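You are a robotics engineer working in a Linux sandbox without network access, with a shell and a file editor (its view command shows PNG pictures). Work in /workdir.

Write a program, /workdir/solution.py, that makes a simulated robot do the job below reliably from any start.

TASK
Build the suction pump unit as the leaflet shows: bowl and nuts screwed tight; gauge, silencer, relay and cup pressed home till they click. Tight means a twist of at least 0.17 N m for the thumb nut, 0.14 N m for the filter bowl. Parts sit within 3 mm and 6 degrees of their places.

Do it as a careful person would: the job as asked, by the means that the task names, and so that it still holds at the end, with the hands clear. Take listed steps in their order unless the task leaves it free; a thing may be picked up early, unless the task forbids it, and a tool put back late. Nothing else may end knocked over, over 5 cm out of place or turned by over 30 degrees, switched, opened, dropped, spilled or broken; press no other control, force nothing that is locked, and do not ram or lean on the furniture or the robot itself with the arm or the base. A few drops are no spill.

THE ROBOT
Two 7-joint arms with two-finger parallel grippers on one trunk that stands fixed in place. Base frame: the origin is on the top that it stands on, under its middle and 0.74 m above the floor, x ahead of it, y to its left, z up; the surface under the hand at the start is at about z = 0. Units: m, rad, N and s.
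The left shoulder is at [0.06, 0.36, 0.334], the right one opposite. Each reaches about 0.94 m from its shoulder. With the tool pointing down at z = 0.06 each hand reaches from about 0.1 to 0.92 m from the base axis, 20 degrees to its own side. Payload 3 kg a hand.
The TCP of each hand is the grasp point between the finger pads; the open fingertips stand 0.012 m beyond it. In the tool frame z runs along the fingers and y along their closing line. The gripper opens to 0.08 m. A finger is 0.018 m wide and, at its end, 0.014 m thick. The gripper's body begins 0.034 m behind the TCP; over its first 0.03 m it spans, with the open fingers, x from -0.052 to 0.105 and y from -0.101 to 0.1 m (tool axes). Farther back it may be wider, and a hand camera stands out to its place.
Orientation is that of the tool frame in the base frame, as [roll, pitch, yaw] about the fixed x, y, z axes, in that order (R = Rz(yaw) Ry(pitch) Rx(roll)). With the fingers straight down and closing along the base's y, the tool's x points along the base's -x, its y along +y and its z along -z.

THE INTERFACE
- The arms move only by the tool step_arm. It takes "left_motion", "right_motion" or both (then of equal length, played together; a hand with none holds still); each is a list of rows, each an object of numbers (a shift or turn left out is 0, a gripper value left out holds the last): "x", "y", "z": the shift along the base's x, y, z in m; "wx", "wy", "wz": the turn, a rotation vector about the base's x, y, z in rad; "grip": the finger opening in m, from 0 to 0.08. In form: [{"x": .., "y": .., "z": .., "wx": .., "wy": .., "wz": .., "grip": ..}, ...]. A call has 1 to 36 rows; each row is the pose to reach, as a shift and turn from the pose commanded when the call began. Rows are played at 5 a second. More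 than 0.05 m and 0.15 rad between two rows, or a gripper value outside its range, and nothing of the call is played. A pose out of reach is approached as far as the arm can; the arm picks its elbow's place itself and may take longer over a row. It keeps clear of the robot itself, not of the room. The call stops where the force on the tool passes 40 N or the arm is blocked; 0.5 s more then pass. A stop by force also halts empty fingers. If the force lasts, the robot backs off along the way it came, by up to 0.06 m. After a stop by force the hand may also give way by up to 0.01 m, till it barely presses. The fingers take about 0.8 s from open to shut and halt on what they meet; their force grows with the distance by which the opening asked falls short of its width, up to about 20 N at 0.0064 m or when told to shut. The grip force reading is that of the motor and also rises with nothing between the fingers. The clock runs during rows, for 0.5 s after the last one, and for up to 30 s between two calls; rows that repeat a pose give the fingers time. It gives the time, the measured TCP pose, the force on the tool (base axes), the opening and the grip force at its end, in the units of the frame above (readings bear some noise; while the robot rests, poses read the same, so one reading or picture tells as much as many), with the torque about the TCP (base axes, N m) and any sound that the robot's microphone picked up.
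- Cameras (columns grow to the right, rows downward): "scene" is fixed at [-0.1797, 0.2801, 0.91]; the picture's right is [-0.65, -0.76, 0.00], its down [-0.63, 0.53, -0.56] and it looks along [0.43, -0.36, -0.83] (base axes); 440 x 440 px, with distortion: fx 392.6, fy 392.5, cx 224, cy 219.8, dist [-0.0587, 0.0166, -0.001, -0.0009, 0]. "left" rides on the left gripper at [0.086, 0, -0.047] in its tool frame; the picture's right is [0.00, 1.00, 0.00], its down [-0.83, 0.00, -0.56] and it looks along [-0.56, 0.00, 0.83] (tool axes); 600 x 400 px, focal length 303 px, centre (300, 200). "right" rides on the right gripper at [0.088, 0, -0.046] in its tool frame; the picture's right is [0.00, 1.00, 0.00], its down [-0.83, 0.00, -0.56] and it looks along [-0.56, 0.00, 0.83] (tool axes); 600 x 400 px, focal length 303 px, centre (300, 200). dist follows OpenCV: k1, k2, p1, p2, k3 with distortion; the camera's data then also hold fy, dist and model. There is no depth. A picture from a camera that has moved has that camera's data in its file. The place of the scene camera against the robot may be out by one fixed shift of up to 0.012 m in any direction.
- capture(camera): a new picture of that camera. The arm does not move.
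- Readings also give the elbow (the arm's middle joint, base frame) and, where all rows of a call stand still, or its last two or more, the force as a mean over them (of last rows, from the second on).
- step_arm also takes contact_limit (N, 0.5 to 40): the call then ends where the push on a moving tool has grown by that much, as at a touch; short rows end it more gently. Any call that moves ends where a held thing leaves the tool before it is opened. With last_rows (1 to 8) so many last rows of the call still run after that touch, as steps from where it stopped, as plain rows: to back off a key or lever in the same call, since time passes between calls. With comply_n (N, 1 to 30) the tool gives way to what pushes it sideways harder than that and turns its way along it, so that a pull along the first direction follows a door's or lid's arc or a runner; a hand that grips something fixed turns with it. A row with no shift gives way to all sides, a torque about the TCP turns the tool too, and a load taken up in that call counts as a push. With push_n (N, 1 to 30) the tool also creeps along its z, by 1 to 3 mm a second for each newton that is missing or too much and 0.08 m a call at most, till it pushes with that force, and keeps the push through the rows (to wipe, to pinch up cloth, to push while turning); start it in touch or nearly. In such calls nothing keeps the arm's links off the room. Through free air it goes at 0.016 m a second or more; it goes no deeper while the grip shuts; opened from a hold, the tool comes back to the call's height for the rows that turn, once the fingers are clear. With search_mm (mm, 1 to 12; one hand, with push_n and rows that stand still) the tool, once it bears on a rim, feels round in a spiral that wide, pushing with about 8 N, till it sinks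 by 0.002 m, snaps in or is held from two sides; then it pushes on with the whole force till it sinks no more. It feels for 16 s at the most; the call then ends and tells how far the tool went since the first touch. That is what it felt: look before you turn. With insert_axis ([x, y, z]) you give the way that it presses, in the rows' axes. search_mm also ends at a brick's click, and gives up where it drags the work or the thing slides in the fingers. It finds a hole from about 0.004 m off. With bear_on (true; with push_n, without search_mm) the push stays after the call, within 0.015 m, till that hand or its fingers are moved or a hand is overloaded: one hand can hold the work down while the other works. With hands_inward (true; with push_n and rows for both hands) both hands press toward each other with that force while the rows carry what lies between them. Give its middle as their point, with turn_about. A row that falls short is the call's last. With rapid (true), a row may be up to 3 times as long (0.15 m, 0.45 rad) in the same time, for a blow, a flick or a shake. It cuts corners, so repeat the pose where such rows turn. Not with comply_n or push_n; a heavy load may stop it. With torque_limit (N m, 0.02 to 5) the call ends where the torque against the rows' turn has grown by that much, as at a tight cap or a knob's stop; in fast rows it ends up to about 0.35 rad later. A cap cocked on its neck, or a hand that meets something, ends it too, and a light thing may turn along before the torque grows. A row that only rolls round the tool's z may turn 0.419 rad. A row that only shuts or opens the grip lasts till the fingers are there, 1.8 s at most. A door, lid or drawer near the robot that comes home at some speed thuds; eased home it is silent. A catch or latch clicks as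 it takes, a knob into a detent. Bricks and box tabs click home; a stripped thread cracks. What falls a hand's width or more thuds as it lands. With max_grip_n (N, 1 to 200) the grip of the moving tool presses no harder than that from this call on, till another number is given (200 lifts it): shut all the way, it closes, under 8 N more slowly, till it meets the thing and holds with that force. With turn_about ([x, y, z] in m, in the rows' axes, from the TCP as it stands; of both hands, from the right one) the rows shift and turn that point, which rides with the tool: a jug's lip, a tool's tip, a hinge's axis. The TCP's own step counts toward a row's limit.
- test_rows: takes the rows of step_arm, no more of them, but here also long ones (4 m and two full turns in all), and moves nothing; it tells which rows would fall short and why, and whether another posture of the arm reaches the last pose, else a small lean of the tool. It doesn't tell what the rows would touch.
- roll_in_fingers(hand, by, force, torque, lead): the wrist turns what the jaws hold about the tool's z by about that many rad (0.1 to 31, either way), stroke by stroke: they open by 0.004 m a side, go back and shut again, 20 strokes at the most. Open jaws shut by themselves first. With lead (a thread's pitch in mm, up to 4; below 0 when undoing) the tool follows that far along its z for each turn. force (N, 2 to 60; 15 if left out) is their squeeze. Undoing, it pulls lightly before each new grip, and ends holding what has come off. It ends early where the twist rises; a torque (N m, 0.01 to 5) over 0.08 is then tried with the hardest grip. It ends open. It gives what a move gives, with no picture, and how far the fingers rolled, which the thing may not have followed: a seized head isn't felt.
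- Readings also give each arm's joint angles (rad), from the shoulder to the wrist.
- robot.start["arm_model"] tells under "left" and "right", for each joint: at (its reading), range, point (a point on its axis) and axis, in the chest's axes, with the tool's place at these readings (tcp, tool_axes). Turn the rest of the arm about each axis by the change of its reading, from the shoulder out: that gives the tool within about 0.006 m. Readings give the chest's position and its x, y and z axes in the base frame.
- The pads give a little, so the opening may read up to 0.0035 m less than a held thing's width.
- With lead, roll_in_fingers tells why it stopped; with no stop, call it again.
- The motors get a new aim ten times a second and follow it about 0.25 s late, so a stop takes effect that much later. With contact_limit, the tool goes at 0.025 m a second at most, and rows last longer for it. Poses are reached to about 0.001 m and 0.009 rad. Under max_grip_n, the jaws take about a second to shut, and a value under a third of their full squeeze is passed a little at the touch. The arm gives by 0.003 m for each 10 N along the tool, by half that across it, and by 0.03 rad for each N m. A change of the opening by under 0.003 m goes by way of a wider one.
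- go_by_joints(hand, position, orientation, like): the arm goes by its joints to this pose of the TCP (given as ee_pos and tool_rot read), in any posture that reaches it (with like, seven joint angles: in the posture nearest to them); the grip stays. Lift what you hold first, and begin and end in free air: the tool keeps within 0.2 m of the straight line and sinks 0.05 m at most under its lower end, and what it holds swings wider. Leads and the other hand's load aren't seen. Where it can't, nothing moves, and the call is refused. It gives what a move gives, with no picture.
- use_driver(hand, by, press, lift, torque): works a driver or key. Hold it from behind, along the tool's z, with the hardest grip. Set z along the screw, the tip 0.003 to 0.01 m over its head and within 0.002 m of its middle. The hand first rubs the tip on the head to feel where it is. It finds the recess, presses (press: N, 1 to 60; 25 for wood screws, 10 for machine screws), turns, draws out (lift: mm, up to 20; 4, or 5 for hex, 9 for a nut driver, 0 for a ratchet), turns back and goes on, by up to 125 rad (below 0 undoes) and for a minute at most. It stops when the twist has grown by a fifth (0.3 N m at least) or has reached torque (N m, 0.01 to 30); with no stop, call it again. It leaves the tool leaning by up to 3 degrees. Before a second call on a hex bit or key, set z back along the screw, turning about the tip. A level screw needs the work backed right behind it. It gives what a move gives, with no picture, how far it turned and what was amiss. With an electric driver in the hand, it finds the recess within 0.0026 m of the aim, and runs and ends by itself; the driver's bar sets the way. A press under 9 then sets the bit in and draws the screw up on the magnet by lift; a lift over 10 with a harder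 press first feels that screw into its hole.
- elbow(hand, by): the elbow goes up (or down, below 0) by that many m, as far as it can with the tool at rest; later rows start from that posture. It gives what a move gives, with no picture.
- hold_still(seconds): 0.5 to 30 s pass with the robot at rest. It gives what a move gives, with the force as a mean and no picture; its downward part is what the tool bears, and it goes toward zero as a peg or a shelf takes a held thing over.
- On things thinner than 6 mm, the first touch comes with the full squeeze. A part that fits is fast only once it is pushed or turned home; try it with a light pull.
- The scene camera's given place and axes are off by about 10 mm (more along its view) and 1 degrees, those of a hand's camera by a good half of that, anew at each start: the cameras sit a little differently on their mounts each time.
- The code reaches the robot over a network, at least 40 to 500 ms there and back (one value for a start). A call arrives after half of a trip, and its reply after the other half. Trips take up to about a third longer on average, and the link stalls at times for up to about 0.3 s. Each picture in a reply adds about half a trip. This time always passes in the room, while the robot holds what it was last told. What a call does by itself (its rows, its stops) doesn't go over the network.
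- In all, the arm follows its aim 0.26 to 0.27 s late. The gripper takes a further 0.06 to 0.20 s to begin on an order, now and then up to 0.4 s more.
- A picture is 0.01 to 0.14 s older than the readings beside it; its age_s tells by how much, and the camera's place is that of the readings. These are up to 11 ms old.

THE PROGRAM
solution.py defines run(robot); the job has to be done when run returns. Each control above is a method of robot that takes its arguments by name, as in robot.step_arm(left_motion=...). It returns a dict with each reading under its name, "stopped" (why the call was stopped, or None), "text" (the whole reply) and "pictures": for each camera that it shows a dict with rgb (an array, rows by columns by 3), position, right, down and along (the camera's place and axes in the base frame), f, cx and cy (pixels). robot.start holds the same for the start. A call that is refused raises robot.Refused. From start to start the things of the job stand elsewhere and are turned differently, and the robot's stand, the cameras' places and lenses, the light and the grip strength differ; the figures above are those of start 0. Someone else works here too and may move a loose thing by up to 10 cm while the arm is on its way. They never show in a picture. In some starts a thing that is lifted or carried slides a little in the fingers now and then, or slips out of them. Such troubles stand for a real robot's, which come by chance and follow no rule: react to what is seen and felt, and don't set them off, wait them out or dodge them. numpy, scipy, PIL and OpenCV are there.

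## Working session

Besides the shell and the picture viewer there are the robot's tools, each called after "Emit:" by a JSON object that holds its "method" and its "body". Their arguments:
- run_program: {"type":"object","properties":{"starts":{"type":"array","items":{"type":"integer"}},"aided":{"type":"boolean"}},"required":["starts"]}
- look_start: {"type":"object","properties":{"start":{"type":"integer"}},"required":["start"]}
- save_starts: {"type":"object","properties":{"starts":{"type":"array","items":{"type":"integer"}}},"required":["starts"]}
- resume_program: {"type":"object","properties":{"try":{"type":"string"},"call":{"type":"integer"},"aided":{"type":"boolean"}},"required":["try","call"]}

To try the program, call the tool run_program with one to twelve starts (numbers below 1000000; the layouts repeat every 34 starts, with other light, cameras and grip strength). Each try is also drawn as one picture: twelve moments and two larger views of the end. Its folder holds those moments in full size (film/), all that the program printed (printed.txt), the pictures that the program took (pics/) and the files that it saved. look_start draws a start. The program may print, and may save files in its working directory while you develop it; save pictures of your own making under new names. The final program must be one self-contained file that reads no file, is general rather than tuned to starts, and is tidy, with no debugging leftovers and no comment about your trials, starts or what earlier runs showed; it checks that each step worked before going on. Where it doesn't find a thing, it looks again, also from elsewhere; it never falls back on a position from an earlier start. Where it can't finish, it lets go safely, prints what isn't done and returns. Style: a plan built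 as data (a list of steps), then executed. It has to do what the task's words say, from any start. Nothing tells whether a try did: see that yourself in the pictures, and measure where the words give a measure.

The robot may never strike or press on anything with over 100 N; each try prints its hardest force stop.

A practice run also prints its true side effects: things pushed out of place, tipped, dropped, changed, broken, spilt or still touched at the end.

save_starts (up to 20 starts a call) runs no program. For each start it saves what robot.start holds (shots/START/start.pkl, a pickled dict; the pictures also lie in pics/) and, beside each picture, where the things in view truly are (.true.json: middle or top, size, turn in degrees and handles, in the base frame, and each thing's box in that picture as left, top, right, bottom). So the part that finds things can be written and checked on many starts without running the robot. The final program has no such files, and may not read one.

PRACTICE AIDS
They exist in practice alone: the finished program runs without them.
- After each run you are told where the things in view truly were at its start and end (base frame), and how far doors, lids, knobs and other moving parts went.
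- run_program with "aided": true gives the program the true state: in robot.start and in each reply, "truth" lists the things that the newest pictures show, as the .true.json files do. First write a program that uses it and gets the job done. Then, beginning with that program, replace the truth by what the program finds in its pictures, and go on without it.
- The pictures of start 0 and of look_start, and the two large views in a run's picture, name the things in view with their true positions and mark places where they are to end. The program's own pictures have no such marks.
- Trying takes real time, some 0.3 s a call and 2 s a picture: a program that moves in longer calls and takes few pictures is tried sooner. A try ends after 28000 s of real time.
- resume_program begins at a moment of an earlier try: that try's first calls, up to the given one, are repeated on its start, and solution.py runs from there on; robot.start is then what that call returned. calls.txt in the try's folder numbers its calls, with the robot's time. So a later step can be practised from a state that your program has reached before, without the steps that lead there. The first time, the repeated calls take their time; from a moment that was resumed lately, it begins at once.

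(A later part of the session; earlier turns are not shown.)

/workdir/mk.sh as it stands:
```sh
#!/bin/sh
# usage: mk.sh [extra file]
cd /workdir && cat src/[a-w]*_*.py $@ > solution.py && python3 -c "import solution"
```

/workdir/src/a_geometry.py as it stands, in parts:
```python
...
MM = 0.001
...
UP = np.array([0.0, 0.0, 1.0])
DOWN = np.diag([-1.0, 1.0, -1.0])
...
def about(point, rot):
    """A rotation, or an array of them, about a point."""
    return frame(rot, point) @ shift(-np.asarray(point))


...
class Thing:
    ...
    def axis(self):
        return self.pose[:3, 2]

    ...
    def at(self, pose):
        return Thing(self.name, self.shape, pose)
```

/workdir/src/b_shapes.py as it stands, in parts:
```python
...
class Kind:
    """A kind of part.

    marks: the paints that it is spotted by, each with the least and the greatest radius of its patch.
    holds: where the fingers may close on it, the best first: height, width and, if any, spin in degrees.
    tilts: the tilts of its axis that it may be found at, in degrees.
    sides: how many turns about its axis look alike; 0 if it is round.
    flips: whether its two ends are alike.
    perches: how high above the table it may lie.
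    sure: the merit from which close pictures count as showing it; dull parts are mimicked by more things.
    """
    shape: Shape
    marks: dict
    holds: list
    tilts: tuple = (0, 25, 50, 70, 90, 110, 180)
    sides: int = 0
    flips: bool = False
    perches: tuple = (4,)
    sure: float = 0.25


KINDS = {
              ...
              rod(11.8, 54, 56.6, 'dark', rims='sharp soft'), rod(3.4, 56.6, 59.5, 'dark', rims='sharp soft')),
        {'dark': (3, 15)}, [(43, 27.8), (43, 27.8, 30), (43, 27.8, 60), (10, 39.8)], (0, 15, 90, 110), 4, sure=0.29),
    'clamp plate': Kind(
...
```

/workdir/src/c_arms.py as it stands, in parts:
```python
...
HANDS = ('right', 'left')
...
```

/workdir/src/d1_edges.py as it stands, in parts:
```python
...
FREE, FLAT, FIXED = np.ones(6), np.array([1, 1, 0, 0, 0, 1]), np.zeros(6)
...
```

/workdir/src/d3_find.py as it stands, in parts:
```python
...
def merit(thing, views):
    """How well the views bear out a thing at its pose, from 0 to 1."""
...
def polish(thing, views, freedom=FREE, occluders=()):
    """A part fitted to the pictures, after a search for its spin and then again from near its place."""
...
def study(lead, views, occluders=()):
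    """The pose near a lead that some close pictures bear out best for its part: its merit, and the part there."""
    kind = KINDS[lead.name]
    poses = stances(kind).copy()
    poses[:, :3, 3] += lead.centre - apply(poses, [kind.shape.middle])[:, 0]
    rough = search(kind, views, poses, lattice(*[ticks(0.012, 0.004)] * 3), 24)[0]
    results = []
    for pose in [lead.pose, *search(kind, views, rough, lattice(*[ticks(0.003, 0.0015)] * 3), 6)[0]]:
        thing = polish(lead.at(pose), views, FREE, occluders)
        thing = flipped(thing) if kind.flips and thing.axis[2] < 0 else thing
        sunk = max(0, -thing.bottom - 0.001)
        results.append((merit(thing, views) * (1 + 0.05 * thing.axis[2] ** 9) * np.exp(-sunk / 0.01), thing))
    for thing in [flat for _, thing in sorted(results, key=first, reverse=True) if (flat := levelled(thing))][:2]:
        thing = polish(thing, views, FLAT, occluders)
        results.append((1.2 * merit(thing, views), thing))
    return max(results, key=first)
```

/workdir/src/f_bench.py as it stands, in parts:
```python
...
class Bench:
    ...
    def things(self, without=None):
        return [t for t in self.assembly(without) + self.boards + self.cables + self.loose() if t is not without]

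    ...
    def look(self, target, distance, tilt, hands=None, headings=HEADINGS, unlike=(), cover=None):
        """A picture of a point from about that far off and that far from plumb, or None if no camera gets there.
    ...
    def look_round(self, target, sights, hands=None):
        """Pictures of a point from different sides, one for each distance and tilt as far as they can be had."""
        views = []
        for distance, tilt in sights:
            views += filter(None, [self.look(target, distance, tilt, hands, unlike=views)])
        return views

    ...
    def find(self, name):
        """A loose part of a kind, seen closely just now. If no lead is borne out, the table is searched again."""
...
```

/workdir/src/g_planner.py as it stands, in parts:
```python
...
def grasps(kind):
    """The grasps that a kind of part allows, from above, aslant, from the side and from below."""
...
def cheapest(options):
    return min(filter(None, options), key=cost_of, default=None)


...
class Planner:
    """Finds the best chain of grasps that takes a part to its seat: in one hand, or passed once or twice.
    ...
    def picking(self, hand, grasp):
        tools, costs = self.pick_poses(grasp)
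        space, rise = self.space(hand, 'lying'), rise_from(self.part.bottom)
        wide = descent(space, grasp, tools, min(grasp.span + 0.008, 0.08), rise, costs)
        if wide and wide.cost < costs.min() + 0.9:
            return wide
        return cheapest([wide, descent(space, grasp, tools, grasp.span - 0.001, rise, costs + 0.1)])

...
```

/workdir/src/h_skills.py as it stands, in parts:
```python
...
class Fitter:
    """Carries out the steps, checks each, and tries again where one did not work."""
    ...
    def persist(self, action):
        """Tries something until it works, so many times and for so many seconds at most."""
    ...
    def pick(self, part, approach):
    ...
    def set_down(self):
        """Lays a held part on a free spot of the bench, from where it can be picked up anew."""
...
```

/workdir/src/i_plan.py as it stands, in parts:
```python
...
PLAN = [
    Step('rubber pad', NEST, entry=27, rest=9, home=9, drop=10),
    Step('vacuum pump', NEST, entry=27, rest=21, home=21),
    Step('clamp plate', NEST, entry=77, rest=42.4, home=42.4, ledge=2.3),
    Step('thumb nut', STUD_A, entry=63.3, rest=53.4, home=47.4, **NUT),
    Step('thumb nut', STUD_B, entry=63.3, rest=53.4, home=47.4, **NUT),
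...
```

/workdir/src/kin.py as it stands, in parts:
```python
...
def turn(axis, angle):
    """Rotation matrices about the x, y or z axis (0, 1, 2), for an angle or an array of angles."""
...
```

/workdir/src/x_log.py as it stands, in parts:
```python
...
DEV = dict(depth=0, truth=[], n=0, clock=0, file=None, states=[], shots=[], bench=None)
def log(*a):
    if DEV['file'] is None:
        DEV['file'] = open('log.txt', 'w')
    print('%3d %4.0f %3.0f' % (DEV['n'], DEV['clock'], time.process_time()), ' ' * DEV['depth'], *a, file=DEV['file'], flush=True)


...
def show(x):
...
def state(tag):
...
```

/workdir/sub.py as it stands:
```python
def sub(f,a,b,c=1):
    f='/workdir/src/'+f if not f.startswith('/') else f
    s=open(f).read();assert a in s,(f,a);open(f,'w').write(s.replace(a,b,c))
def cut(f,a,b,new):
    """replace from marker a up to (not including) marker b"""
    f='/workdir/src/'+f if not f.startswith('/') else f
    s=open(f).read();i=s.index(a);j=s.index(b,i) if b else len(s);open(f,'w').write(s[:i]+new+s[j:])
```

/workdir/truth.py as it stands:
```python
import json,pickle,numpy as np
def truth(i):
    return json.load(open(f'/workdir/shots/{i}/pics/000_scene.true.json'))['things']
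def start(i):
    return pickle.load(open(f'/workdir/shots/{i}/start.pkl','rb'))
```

```bash
cd /workdir && python3 - <<'EOF'
from sub import *
sub('b_shapes.py',"(10, 39.8)], (0, 15, 90, 110), 4, sure=0.29),","(10, 39.8)], (0, 15, 100), 4, sure=0.29, waist=10.7),")
sub('b_shapes.py',"""dull parts are mimicked by more things.
""","""dull parts are mimicked by more things.
    waist: the height about which it is easily seen end for end when it lies on its side, if there is one.
""")
sub('b_shapes.py',"""    sure: float = 0.25
""","""    sure: float = 0.25
    waist: float = 0.0
""")
sub('d3_find.py',"""        results.append((1.2 * merit(thing, views), thing))
    return max(results, key=first)
""","""        results.append((1.2 * merit(thing, views), thing))
    best = max(results, key=first)[1]
    if kind.waist and 0 < best.axis[2] < 0.5:
        thing = polish(best.at(best.pose @ about(kind.waist * MM * UP, turn(0, np.pi))), views, FREE, occluders)
        results.append((1.3 * merit(thing, views), thing))
    return max(results, key=first)
""")
EOF
cat > src/x_exp11.py <<'EOF'


def run(robot):
    F = Fitter(robot, [s.part for s in PLAN]); b = F.bench; body = F.body
    DEV['limit'] = 520
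    try:
        F.persist(b.survey)
        def get():
            part = b.find('vacuum pump')
            P = Planner(b, part)
            F.pick(part, cheapest([P.picking(h, g) for h in HANDS for g in grasps(P.kind) if g.slant < .1]))
        F.persist(get)
        b.held.lie = turn(1, 1.05) @ DOWN
        b.free_spots = lambda name, f=b.free_spots: f(name)
        F.set_down()
        b.leads = {t: s for t, s in b.leads.items() if t.name != 'vacuum pump'}
        b.last_seen['vacuum pump'] = F.staged[-1]
        b.look(F.staged[-1], .28, .1)
        c = np.array([t for t in DEV['truth'] if t['name'] == 'vacuum pump'][0]['centre'])
        state('look')
        for h in HANDS:
            log('PAIR', show(b.look_round(c, [(0.16, 0.58)] * 3, [h])))
        b.find('vacuum pump')
    except (Trouble, SystemExit) as e:
        log('FAILED', e)
    state('end')
EOF
./mk.sh src/x_log.py src/x_exp11.py; cat src/d2_colour.py
```

```text
# ---------------------------------------------------------------- colours and templates

# Redness and blueness against green, their spread along and across that tint, and the range of log brightness.
PAINTS = {
    'red': (0.52, -0.03, 0.10, 0.03, -1.2, 2), 'orange': (0.37, -0.25, 0.10, 0.035, -0.9, 2),
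    'bronze': (0.34, -0.25, 0.07, 0.025, -0.8, 0.4), 'brass': (0.19, -0.43, 0.075, 0.045, -1.1, 2),
    'amber': (0.33, -0.36, 0.08, 0.05, -0.8, 2),
    'wood': (0.16, -0.20, 0.04, 0.02, -0.8, 2), 'blue': (-0.28, 0.42, 0.08, 0.04, -1, 2),
    'glass': (-0.13, 0.13, 0.05, 0.015, -0.45, 2), 'sky': (-0.12, 0.08, 0.035, 0.012, -0.6, 2),
    'slate': (-0.07, 0.10, 0.03, 0.018, -1.5, -0.2), 'dark': (0.0, 0.02, 0.07, 0.05, -9, -0.7),
    'white': (0.0, -0.015, 0.04, 0.025, 0.18, 2), 'cream': (0.012, -0.042, 0.02, 0.015, -0.55, 2),
    'dial': (0.02, -0.03, 0.09, 0.04, -0.45, 2), 'grey': (0.0, -0.005, 0.05, 0.04, -0.6, 2), 'steel': (-0.01, 0.03, 0.07, 0.06, -0.65, 2),
    'hole': (0.0, 0.01, 9, 9, -9, -0.4), 'any': (0.0, 0.01, 9, 9, -9, 9)}
LAYERS = {paint: k for k, paint in enumerate(PAINTS)}
PLAIN = ('cream', 'dial', 'grey', 'steel', 'hole', 'any')
BEARINGS, PAD = 8, 64


def grey_of(rgb):
    """The commonest near-neutral colour of a picture, which is that of the table and the walls."""
    pixels = rgb[:300:4, ::4].reshape(-1, 3).astype(float)
    pixels = np.vstack([pixels[(pixels.min(1) > 50) & (pixels.max(1) < 250)], np.ones(3)])
    tints, grey = pixels / pixels.mean(1, keepdims=True), np.ones(3)
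    for width in (0.12, 0.06, 0.04, 0.04):
        weight = np.exp(-(norm(tints - grey) / width) ** 2)
        grey = weight @ tints / weight.sum()
    return grey


def colour_features(rgb, grey):
    """Redness and blueness against green, and log brightness against the table nearby, for each pixel."""
    balanced = cv2.GaussianBlur(rgb.astype(np.float32), (0, 0), 0.7) / grey.astype(np.float32)
    red, green, blue = cv2.split(cv2.resize(balanced, None, fx=1 / 8, fy=1 / 8, interpolation=cv2.INTER_AREA) + 1)
    ground = (blue < 1.03 * green) & (blue > 0.55 * green) & (red < 1.4 * green) & (red > 0.5 * np.percentile(red, 70))
    weight = ground.astype(np.float32) + np.float32(1e-4)
    for _ in range(2):
        total, count = (cv2.GaussianBlur(a, (0, 0), 3.5) + 0.05 * cv2.GaussianBlur(a, (0, 0), 12)
                        for a in (weight * red, weight))
        level = total / count
        weight = ground / (1 + (np.log(red / level) / 0.12) ** 2) + np.float32(1e-4)
    red, green, blue = cv2.split(balanced)
    level, bright = cv2.resize(level, red.shape[::-1]), np.maximum(np.maximum(red, green), blue)
    scale = bright + 0.15 * level
    return (red - green) / scale, (blue - green) / scale, np.log((bright + 0.05 * level) / (1.05 * level))


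@lru_cache(7)
def layers(view):
    """For each pixel of a padded picture, how well it matches each paint, and an edge of each bearing."""
    red, blue, light = colour_features(view.rgb, np.median(view.camera.greys, 0))
    maps = []
    for r, b, along, athwart, low, high in PAINTS.values():
        c, s = unit([r, b]).astype(np.float32)
        miss = ((((red - r) * c + (blue - b) * s) / along) ** 2 + (((blue - b) * c - (red - r) * s) / athwart) ** 2
                + (np.maximum(np.maximum(low - light, light - high), 0) / 0.07) ** 2)
        maps.append(1 / (1 + (miss / 4) ** 2))
    logs = cv2.GaussianBlur(np.log(view.rgb + np.float32(25)), (0, 0), 1.0)
    dx, dy = (cv2.Sobel(logs, -1, *order) / 8 for order in ((1, 0), (0, 1)))
    xx, xy, yy = (np.einsum('...i,...i', *pair) for pair in ((dx, dx), (dx, dy), (dy, dy)))
    energy, coherence = xx + yy, np.hypot(xx - yy, 2 * xy) + 1e-9
    ridge = energy / (energy + 0.025 ** 2) * np.sqrt(energy / (cv2.dilate(energy, np.ones((5, 5))) + 1e-9))
    for bearing in np.arange(BEARINGS, dtype=np.float32) * np.pi / BEARINGS:
        agreement = ((xx - yy) * np.cos(2 * bearing) + 2 * xy * np.sin(2 * bearing)) / coherence
        maps.append(ridge * np.maximum(agreement, 0) ** 2)
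    stack = np.full((len(maps), *(view.size[::-1] + 2 * PAD)), 50, np.uint8)
    fingers = np.zeros(view.size[::-1], np.uint8)
    for solid in view.hands[0].shape.solids:
        corners = view.project(apply(view.tool, np.vstack([solid.lower, solid.upper])))
        cv2.fillConvexPoly(fingers, cv2.convexHull(corners.astype(np.int32)), 1)
    for layer, values in zip(stack, maps):
        layer[PAD:-PAD, PAD:-PAD] = np.where(fingers, 50, 255 * values)
    return stack


@cache
def template(shape, direction):
    """Where a shape seen from a direction has its paints, its edges, and the background just outside it."""
    count = 48 if shape.radius < 0.08 else 120
    eye = shape.middle + unit(direction) * max(0.22, 2.5 * shape.radius)
    facing = (shape.normals * unit(eye - shape.skin)).sum(1)
    seen = np.flatnonzero(facing > 0.05)
    seen = seen[~shape.hides(eye, shape.skin[seen])]
    area = {paint: facing[seen][shape.paints[seen] == paint].sum() for paint in set(shape.paints[seen])}
    weights = facing[seen] * [(0.01 if paint == 'any' else area[paint] ** -0.5) for paint in shape.paints[seen]]
    faces = seen[np.argsort(shape.paints[seen], kind='stable')]
    faces = faces[spread(weights[np.argsort(shape.paints[seen], kind='stable')], count)[0]]

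    index = shape.edges_from(eye)
    tail, run = shape.tail[index], shape.head[index] - shape.tail[index]
    which, t = spread(norm(np.cross(run, unit(eye - tail))), 6 * count)
    points, run, owners = tail[which] + t * run[which], unit(run[which]), shape.owner[index][which]
    seen = ~shape.hides(eye, points)
    points, run, owners = points[seen], run[seen], owners[seen]
    edges = spread(np.ones(len(points)), count)[0]

    aside = unit(np.cross(run, eye - points)) * max(0.003, 0.06 * shape.radius)
    halo, paints = np.vstack([points + aside, points - aside]), np.tile([shape.solids[k].paint for k in owners], 2)
    outside = ~shape.hides(eye, 2 * halo - eye)
    vivid = outside & ~np.isin(paints, PLAIN)
    ring = spread(vivid + 1e-6 * outside + 1e-12, count // 2)[0]
    ring_layers = [LAYERS[paint if vivid.any() else 'white'] for paint in paints[ring]]
    return (np.vstack([shape.skin[faces], points[edges], halo[ring]]), run[edges],
            np.array([LAYERS[paint] for paint in shape.paints[faces]] + [0] * count + ring_layers))


def scan(view, shape, poses, shifts=((0, 0),), thinning=1):
    """How well a picture shows a shape at each pose, moved by each shift in pixels: paint, edges and clear halo."""
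    back = np.einsum('nji,nj->ni', poses[:, :3, :3], view.eye - poses[:, :3, 3]) - shape.middle
    directions, which = np.unique(np.rint(unit(back) * (7 if shape.radius < 0.08 else 2)), axis=0, return_inverse=True)
    points, run, layer = (np.array(part)[which.ravel(), ::thinning]
                          for part in zip(*[template(shape, tuple(d)) for d in directions]))
    count, rot = run.shape[1], np.swapaxes(poses[:, :3, :3], 1, 2)
    points = points @ rot + poses[:, None, :3, 3]
    normal = across(view, points[:, count:2 * count], run @ rot)[1]
    bearing = np.rint(np.arctan2(normal[..., 1], normal[..., 0]) / np.pi * BEARINGS).astype(int) % BEARINGS
    layer[:, count:2 * count] = len(PAINTS) + bearing
    stack, shifts = layers(view), np.asarray(shifts)
    reach = np.abs(shifts).max()
    uv = np.clip(np.floor(view.project(points)) + PAD, reach, view.size + 2 * PAD - 1 - reach).astype(int)
    flat = (layer * stack.shape[1] + uv[..., 1]) * stack.shape[2] + uv[..., 0]
    values = stack.take(flat.T[:, :, None].astype(np.int32) + (shifts @ [1, stack.shape[2]]).astype(np.int32))
    paint, edges, halo = (part.sum(0, np.uint16) / (255 * len(part)) for part in np.split(values, [count, 2 * count]))
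    return paint, edges, 1 - halo


def likeness(view, shape, poses, shifts=((0, 0),)):
    paint, edges, clear = scan(view, shape, poses, shifts)
    return paint * edges * clear
```

Emit:
{"method": "run_program", "body": {"starts": [447,486,487], "aided": true}}

```text
start 447: the program crashed; ended at 103 s after 56 calls; force stops 0; side effects: none; picture: runs/037_start447/film.png
truly, at the start (base frame, m): pump chassis middle [0.243, -0.174, 0.041], turned -91.0 degrees; rubber pad middle [0.213, -0.009, 0.013], turned 56.0 degrees; vacuum pump middle [0.132, 0.229, 0.03], turned -25.0 degrees; clamp plate middle [0.43, 0.08, 0.023], turned -90.0 degrees; filter element middle [0.403, -0.237, 0.015], turned 71.0 degrees; valve coil middle [0.492, -0.446, 0.015], turned -168.0 degrees; thumb nut middle [0.331, 0.163, 0.015], turned 161.0 degrees; thumb nut middle [0.38, -0.004, 0.015], turned -174.0 degrees; thumb nut middle [0.121, 0.001, 0.007], turned 97.0 degrees; filter bowl middle [0.43, -0.504, 0.017], turned -8.0 degrees; vacuum gauge middle [0.444, -0.17, 0.021], turned 120.0 degrees; bronze silencer middle [0.298, -0.517, 0.022], turned -14.0 degrees; relay middle [0.318, 0.102, 0.024], turned -31.0 degrees; suction cup middle [0.365, -0.373, 0.022], turned -78.0 degrees; leaflet middle [0.643, -0.07, 0.154], turned -84.0 degrees; large parts board middle [0.345, 0.08, 0.01], turned -90.0 degrees
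truly, at the end (base frame, m): pump chassis middle [0.243, -0.174, 0.041], turned -91.0 degrees; vacuum pump middle [0.132, 0.229, 0.03], turned -25.0 degrees; clamp plate middle [0.43, 0.08, 0.023], turned -90.0 degrees; filter element middle [0.403, -0.237, 0.015], turned 71.0 degrees; valve coil middle [0.492, -0.446, 0.015], turned -168.0 degrees; thumb nut middle [0.331, 0.163, 0.015], turned 161.0 degrees; filter bowl middle [0.43, -0.504, 0.017], turned -8.0 degrees; vacuum gauge middle [0.444, -0.17, 0.021], turned 120.0 degrees; bronze silencer middle [0.298, -0.517, 0.022], turned -14.0 degrees; suction cup middle [0.365, -0.373, 0.022], turned -78.0 degrees; large parts board middle [0.345, 0.08, 0.01], turned -90.0 degrees; red lead middle [0.293, 0.31, 0.003]; red plug middle [0.41, 0.274, 0.008], turned -90.0 degrees; red plug middle [0.41, 0.346, 0.008], turned -90.0 degrees; yellow lead middle [0.293, 0.45, 0.003]; yellow plug middle [0.41, 0.414, 0.008], turned -90.0 degrees
Traceback (most recent call last):
  File "solution.py", line 2828, in run
    F.persist(get)
    ~~~~~~~~~^^^^^
  File "solution.py", line 2207, in persist
    return action()
  File "solution.py", line 2827, in get
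    F.pick(part, cheapest([P.picking(h, g) for h in HANDS for g in grasps(P.kind) if g.slant < .1]))
    ~~~~~~^^^^^^^^^^^^^^^^^^^^^^^^^^^^^^^^^^^^^^^^^^^^^^^^^^^^^^^^^^^^^^^^^^^^^^^^^^^^^^^^^^^^^^^^^^
  File "solution.py", line 2701, in outer
    r = inner(*a, **k)
  File "solution.py", line 2402, in pick
    bench, hand, leeway = self.bench, approach.hand, 0.0 if approach.grasp else 0.006
                                      ^^^^^^^^^^^^^
AttributeError: 'NoneType' object has no attribute 'hand'

start 486: the program ran to its end; ended at 521 s after 268 calls; force stops 0; side effects: none; picture: runs/037_start486/film.png
truly, at the start (base frame, m): pump chassis middle [0.31, -0.17, 0.041], turned -90.0 degrees; rubber pad middle [0.429, -0.024, 0.013], turned 54.0 degrees; clamp plate middle [0.43, 0.08, 0.023], turned -90.0 degrees; filter element middle [0.187, -0.091, 0.015], turned 134.0 degrees; valve coil middle [0.184, -0.398, 0.023], turned 169.0 degrees; thumb nut middle [0.16, 0.058, 0.007], turned 56.0 degrees; thumb nut middle [0.169, -0.212, 0.007], turned 37.0 degrees; thumb nut middle [0.554, 0.184, 0.007], turned 60.0 degrees; filter bowl middle [0.465, -0.523, 0.024], turned -90.0 degrees; vacuum gauge middle [0.254, -0.467, 0.029], turned 60.0 degrees; bronze silencer middle [0.271, -0.363, 0.016], turned 87.0 degrees; relay middle [0.435, -0.283, 0.016], turned 6.0 degrees; suction cup middle [0.491, -0.362, 0.014], turned -100.0 degrees; leaflet middle [0.635, -0.23, 0.154], turned -91.0 degrees; small parts board middle [0.292, -0.405, 0.014], turned -91.0 degrees; large parts board middle [0.345, 0.08, 0.01], turned -90.0 degrees
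truly, at the end (base frame, m): pump chassis middle [0.31, -0.17, 0.041], turned -90.0 degrees; rubber pad middle [0.429, -0.024, 0.013], turned 54.0 degrees; vacuum pump middle [0.276, 0.064, 0.026], turned -32.0 degrees; clamp plate middle [0.43, 0.08, 0.023], turned -90.0 degrees; filter element middle [0.187, -0.091, 0.015], turned 134.0 degrees; valve coil middle [0.184, -0.398, 0.023], turned 169.0 degrees; thumb nut middle [0.16, 0.058, 0.007], turned 56.0 degrees; thumb nut middle [0.169, -0.212, 0.007], turned 37.0 degrees; thumb nut middle [0.554, 0.184, 0.007], turned 60.0 degrees; filter bowl middle [0.465, -0.523, 0.024], turned -90.0 degrees; vacuum gauge middle [0.254, -0.467, 0.029], turned 60.0 degrees; bronze silencer middle [0.271, -0.363, 0.016], turned 87.0 degrees; relay middle [0.435, -0.283, 0.016], turned 6.0 degrees; suction cup middle [0.491, -0.362, 0.014], turned -100.0 degrees; large parts board middle [0.345, 0.08, 0.01], turned -90.0 degrees; small parts board middle [0.292, -0.405, 0.014], turned -91.0 degrees

start 487: the program ran to its end; ended at 522 s after 246 calls; force stops 0; side effects: none; picture: runs/037_start487/film.png
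truly, at the start (base frame, m): pump chassis middle [0.299, -0.18, 0.041], turned 175.0 degrees; rubber pad middle [0.077, 0.149, 0.006], turned 19.0 degrees; vacuum pump middle [0.343, 0.101, 0.038], turned 14.0 degrees; clamp plate middle [0.43, 0.08, 0.023], turned -90.0 degrees; valve coil middle [0.163, -0.427, 0.015], turned 27.0 degrees; thumb nut middle [0.105, -0.015, 0.007], turned -28.0 degrees; thumb nut middle [0.441, 0.187, 0.01], turned 120.0 degrees; thumb nut middle [0.228, 0.088, 0.015], turned 159.0 degrees; filter bowl middle [0.335, -0.529, 0.024], turned 0.0 degrees; vacuum gauge middle [0.497, -0.313, 0.021], turned -87.0 degrees; bronze silencer middle [0.276, -0.376, 0.016], turned -91.0 degrees; relay middle [0.293, -0.06, 0.016], turned -107.0 degrees; suction cup middle [0.405, -0.499, 0.014], turned -66.0 degrees; leaflet middle [0.643, -0.142, 0.154], turned -92.0 degrees; small parts board middle [0.358, -0.376, 0.014], turned -84.0 degrees; large parts board middle [0.345, 0.08, 0.01], turned -90.0 degrees
truly, at the end (base frame, m): pump chassis middle [0.299, -0.18, 0.041], turned 175.0 degrees; rubber pad middle [0.077, 0.149, 0.006], turned 19.0 degrees; vacuum pump middle [0.321, 0.044, 0.026], turned -145.0 degrees; clamp plate middle [0.43, 0.08, 0.023], turned -90.0 degrees; filter element middle [0.183, -0.357, 0.015], turned 92.0 degrees; valve coil middle [0.163, -0.427, 0.015], turned 27.0 degrees; thumb nut middle [0.105, -0.015, 0.007], turned -28.0 degrees; thumb nut middle [0.228, 0.088, 0.015], turned 159.0 degrees; filter bowl middle [0.335, -0.529, 0.024], turned 0.0 degrees; vacuum gauge middle [0.497, -0.313, 0.021], turned -87.0 degrees; bronze silencer middle [0.276, -0.376, 0.016], turned -91.0 degrees;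 relay middle [0.293, -0.06, 0.016], turned -107.0 degrees; suction cup middle [0.405, -0.499, 0.014], turned -66.0 degrees; small parts board middle [0.358, -0.376, 0.014], turned -84.0 degrees
```

```bash
cd /workdir; ls; ls runs | tail -20; cat mk.sh; wc -l src/*.py
```

```text
c0.pkl
c1.pkl
data
dev.py
dry.out
dry.sh
dry_all.out
e1.py
fake.py
keep
kin0.py
lg.sh
lib0.py
log.txt
mk.sh
o1.txt
o2.txt
pics
plot.py
prof
runs
shots
snap1
solution.py
src
src_old1
src_old2
src_old3
src_old4
src_old5
src_old6
src_old7
start0
sub.py
t1.py
t10.py
t100.py
t101.py
t102.py
t103.py
t104.py
t105.py
t106.py
t107.py
t108.py
t109.py
t11.py
t110.py
t111.py
t112.py
t113.py
t114.py
t12.py
t13.py
t14.py
t15.py
t16.py
t17.py
t18.py
t19.py
t2.py
t20.py
t21.py
t22.py
t23.py
t24.py
t25.py
t26.py
t27.py
t28.py
t29.py
t3.py
t30.py
t31.py
t32.py
t33.py
t34.py
t35.py
t36.py
t37.py
t38.py
t39.py
t4.py
t40.py
t41.py
t42.py
t43.py
t44.py
t45.py
t46.py
t47.py
t48.py
t49.py
t5.py
t50.py
t51.py
t52.py
t53.py
t54.py
t55.py
t56.py
t57.py
t58.py
t59.py
t6.py
t60.py
t61.py
t62.py
t7.py
t70.py
t71.py
t72.py
t73.py
t74.py
t75.py
t76.py
t77.py
t78.py
t8.py
t80.py
t81.py
t82.py
t83.py
t84.py
t85.py
t86.py
t87.py
t88.py
t89.py
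t9.py
t90.py
t91.py
t92.py
t93.py
t94.py
t95.py
t96.py
t97.py
t98.py
t99.py
top.py
truth.py
viz.py
034_start380
034_start400
034_start414
034_start434
035_start443
035_start445
035_start446
035_start447
035_start449
035_start450
035_start452
035_start453
035_start461
035_start468
035_start474
035_start475
036_start447
037_start447
037_start486
037_start487
#!/bin/sh
# usage: mk.sh [extra file]
cd /workdir && cat src/[a-w]*_*.py $@ > solution.py && python3 -c "import solution"
   286 src/a_geometry.py
   122 src/b_shapes.py
   326 src/c_arms.py
   185 src/d1_edges.py
   130 src/d2_colour.py
   133 src/d3_find.py
    96 src/d4_room.py
    93 src/e_body.py
    54 src/exp0.py
   383 src/f_bench.py
   391 src/g_planner.py
   443 src/h_skills.py
    36 src/i_plan.py
    73 src/kin.py
    94 src/x_collect.py
    18 src/x_exam.py
   130 src/x_exp1.py
    16 src/x_exp10.py
    26 src/x_exp11.py
    55 src/x_exp2.py
    36 src/x_exp3.py
    44 src/x_exp4.py
    25 src/x_exp5.py
    24 src/x_exp6.py
   203 src/x_exp7.py
    29 src/x_exp8.py
    28 src/x_exp9.py
   192 src/x_log.py
    66 src/x_survey0.py
  3737 total
```

```bash
cd /workdir; cp -r runs/037_start48[67] keep/ 2>/dev/null; ls keep/037_start486; cat src/x_exp11.py; cat t111.py; cat dev.py
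```

```text
calls.txt
film
film.png
log.txt
pics
printed.txt
shots.pkl
solution.py
states.pkl


def run(robot):
    F = Fitter(robot, [s.part for s in PLAN]); b = F.bench; body = F.body
    DEV['limit'] = 520
    try:
        F.persist(b.survey)
        def get():
            part = b.find('vacuum pump')
            P = Planner(b, part)
            F.pick(part, cheapest([P.picking(h, g) for h in HANDS for g in grasps(P.kind) if g.slant < .1]))
        F.persist(get)
        b.held.lie = turn(1, 1.05) @ DOWN
        b.free_spots = lambda name, f=b.free_spots: f(name)
        F.set_down()
        b.leads = {t: s for t, s in b.leads.items() if t.name != 'vacuum pump'}
        b.last_seen['vacuum pump'] = F.staged[-1]
        b.look(F.staged[-1], .28, .1)
        c = np.array([t for t in DEV['truth'] if t['name'] == 'vacuum pump'][0]['centre'])
        state('look')
        for h in HANDS:
            log('PAIR', show(b.look_round(c, [(0.16, 0.58)] * 3, [h])))
        b.find('vacuum pump')
    except (Trouble, SystemExit) as e:
        log('FAILED', e)
    state('end')
from dev import *
import re
# re-study lying coils / elements of kept runs
for d in sys.argv[1:]:
    S=states(d);L=open(folder(d)+'/log.txt').read().split('\n');looks=[]
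    for l in L:
        m=re.search(r'look .* = view#(\d+)',l)
        if m: looks.append(int(m[1]))
        m=re.search(r'^ *(\d+) .*study .*?(valve coil|filter element).* = \(([-\d.e]+), <.*? \[(.*?)\] t(\d+) y([-\d]+) err\[(.*?)\]',l)
        if m and 60<int(m[5])<120 and float(m[3])>.3:
            n=int(m[1]);b=restore(stateat(S,n) if [s for s in S if s['n']<=n] else S[0]);V=list(callviews(d,b,looks[-2:]).values())
            K=KINDS[m[2]];c=np.array(m[4].split(),float)*MM;R=turn(2,np.radians(int(m[6])))@turn(1,np.radians(int(m[5])))
            lead=Thing(m[2],K.shape,frame(R,c-R@K.shape.middle))
            sc,t=study(lead,V,b.screens+[b.chassis]);T=true(V[-1].truth,m[2],t.centre)
            print(d,n,m[2],'old',m[3],m[5],m[7],'| new %.2f t%.0f'%(sc,np.degrees(angle_between(t.axis,UP))),((t.centre-T['centre'])*1e3).round(1),T['tilt'],flush=True)
import os
os.environ["OMP_NUM_THREADS"]=os.environ["OPENBLAS_NUM_THREADS"]="1"
import numpy as np,cv2,glob,json,os,pickle,sys,time,re
np.set_printoptions(precision=3,suppress=True,linewidth=200)
for f in sorted(glob.glob('/workdir/src/[a-w]*_*.py')): exec(compile(open(f).read(),f,'exec'))
from viz import load,grid
import truth as TR
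def draw(view,things,S=2,occ=True,crop=None,gain=1.3,col=(0,255,0),flip=True):
    im=cv2.resize(cv2.convertScaleAbs(view.rgb[...,::-1],alpha=gain),None,fx=S,fy=S,interpolation=cv2.INTER_CUBIC)
    for t in things:
        p=outline(view,t,[o for o in things if o is not t] if occ else (),pitch=4/S)[0]
        for u,v in np.floor(view.project(apply(t.pose,p))*S).astype(int): im[v,u]=col
    if crop is not None:
        u,v=np.clip((view.project(crop[0])*S).astype(int),0,view.size*S);r=int(crop[1])
        im=cv2.copyMakeBorder(im,r,r,r,r,0)[v:v+2*r,u:u+2*r]
    return im[::-1,::-1].copy() if flip else im
def dimfit(build,par,items,reaches,free,prior=2.0,verbose=True):
    """items: list of [Thing, views, dof mask, occluders]"""
    keys=list(free)
    for reach in reaches:
        sh=Shape(*build(par),spacing=1);dsh=[]
        for k in keys:
            e=.01;s=Shape(*build({**par,k:par[k]+e}),spacing=1)
            if len(s.tail)!=len(sh.tail): e=-.01;s=Shape(*build({**par,k:par[k]+e}),spacing=1)
            dsh.append(((s.tail-sh.tail)/e,(s.head-sh.head)/e))
        N=len(keys)+6*len(items);H=np.zeros((N,N));g=np.zeros(N);E=[]
        for i,(t,vs,mask,occ) in enumerate(items):
            t.shape=sh
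            for v in vs:
                m=Match(v,t,reach,occ,2);e=m.edges
                if len(e)<10: continue
                X,sl,miss,w=m.equations(t.pose)
                J=np.zeros((len(X),N));f=(norm(m.points-sh.tail[e])/norm(sh.head-sh.tail)[e])[:,None]
                for j,(a,b) in enumerate(dsh): J[:,j]=(((a[e]*(1-f)+b[e]*f)@t.pose[:3,:3].T)*sl).sum(1)
                o=len(keys)+6*i;J[:,o:o+6]=np.c_[sl,np.cross(X-t.centre,sl)]*mask
                H+=J.T@(J*w[:,None]);g+=J.T@(w*miss);E.append(np.sqrt((w*miss**2).sum()/(w.sum()+1e-9)))
        x=np.linalg.solve(H+np.diag(np.r_[np.full(len(keys),1/prior**2),np.tile([1e4]*3+[5]*3,len(items))]),g)
        for j,k in enumerate(keys): par[k]+=x[j]
        for i,(t,*_) in enumerate(items): t.pose=nudged(t.pose,x[len(keys)+6*i:][:6],t.centre)
    if verbose: print('rms',np.round(np.mean(E),2),{k:round(float(par[k]),2) for k in keys})
    return par
def tpose(t): return frame(turn(2,np.radians(t['yaw'])),np.array(t['centre'])-[0,0,t['size'][2]/2])
def folder(d): return f'/workdir/keep/{d}' if os.path.exists(f'/workdir/keep/{d}') else f'/workdir/runs/{d}'
def states(d): return load(folder(d)+'/states.pkl')
def stateat(S,n,tag=''): return [s for s in S if s['n']<=n and s['tag'].startswith(tag)][-1]
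START0=TR.start(0)
def restore(s):
    class R: start=dict(s['reading'],arm_model=START0['arm_model'],pictures=START0['pictures'])
    b=Bench(Body(R),[x.part for x in PLAN]);b.wall=s['wall']
    F=dict(s['furniture'])
    if 'stand' in F:
        st,pn=Thing('stand',LEAFLET_STAND,F['stand']),Thing('panel',PANEL,F['panel'])
        b.furniture=[st,pn,fence(slab(s['back']/MM,1200,-1400,900,0,1500))];b.screens+=[st,pn];b.cables=[Thing('cables',CABLES,pn.pose)]
    if s['chassis'] is not None: b.chassis=Thing('chassis',CHASSIS,s['chassis'])
    b.boards=[Thing('board',LARGE_BOARD if big else SMALL_BOARD,p) for big,p in s['boards']]
    b.fitted=[Thing(n,KINDS[n].shape,p.copy()) for n,p in s['fitted']]
    b.leads={Thing(n,KINDS[n].shape,p):sc for n,p,sc in s['leads']}
    if s['held']: h,n,p,w=s['held'][:4];b.held=Hold(h,n,Grasp(KINDS[n].shape,p,w),DOWN)
    for h,(c,g) in s['cameras'].items(): b.cameras[h].mount,b.cameras[h].greys=c,list(g)
    b.shunned=s['shunned'];return b
def callviews(d,b,want=None):
    """views by call number"""
    F=sorted([f for f in glob.glob(folder(d)+'/pics/*.png') if not os.path.basename(f).startswith('000')],key=lambda f:int(os.path.basename(f).split('_')[0]))
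    V={}
    for s,f in zip(load(folder(d)+'/shots.pkl'),F):
        if want is None or s['n'] in want:
            p=json.load(open(f[:-4]+'.json'));p['rgb']=cv2.imread(f)[...,::-1].copy()
            v=V[s['n']]=View(p,b.cameras[s['hand']],s['tool'],s['opening'],b.holder() if b.held and b.held.hand!=s['hand'] else ());v.number=s['n'];v.truth=s['truth']
    return V
def true(truth,name,near):
    T=[t for t in truth if t['name']=={'chassis':'pump chassis'}.get(name,name) and 'centre' in t];return min(T,key=lambda t:norm(t['centre']-near)) if T else None
def exam(i):
    """layout i (0..33): folder"""
    return os.path.basename(glob.glob(f'/workdir/keep/0[12][890]_start{i+34}')[0])
def bench_of(i):
    b=restore(load('/workdir/data/layouts.pkl')[i]);b.shunned={h:[] for h in HANDS};return b
def desc(m):
    g=m.grasp;s='%d/%.0f'%(round(np.degrees(g.slant)),g.pose[2,3]*1e3)
    if isinstance(m,Meeting): return f'pass>{s}({m.cost:.1f})'
    return f"{m.hand[0].upper()}{s} t{np.degrees(angle_between(m.tools[0][:3,2],-UP)):.0f}({m.cost:.1f})"
def cases24(tag,count=None):
    for d,s,raw in load('/workdir/data/c24.pkl'):
        if s['tag'].startswith(tag) and (count is None or len(raw)==count):
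            b=restore(s);vs=[]
            for p,h,tool,o,truth in raw:
                vs.append(View(p,b.cameras[h],tool,o,b.holder() if b.held and b.held.hand!=h else ()));vs[-1].truth=truth
            yield d,s,b,vs
def fitter_of(b):
    f=Fitter.__new__(Fitter);f.bench,f.body=b,b.body;f.exits={};return f
```

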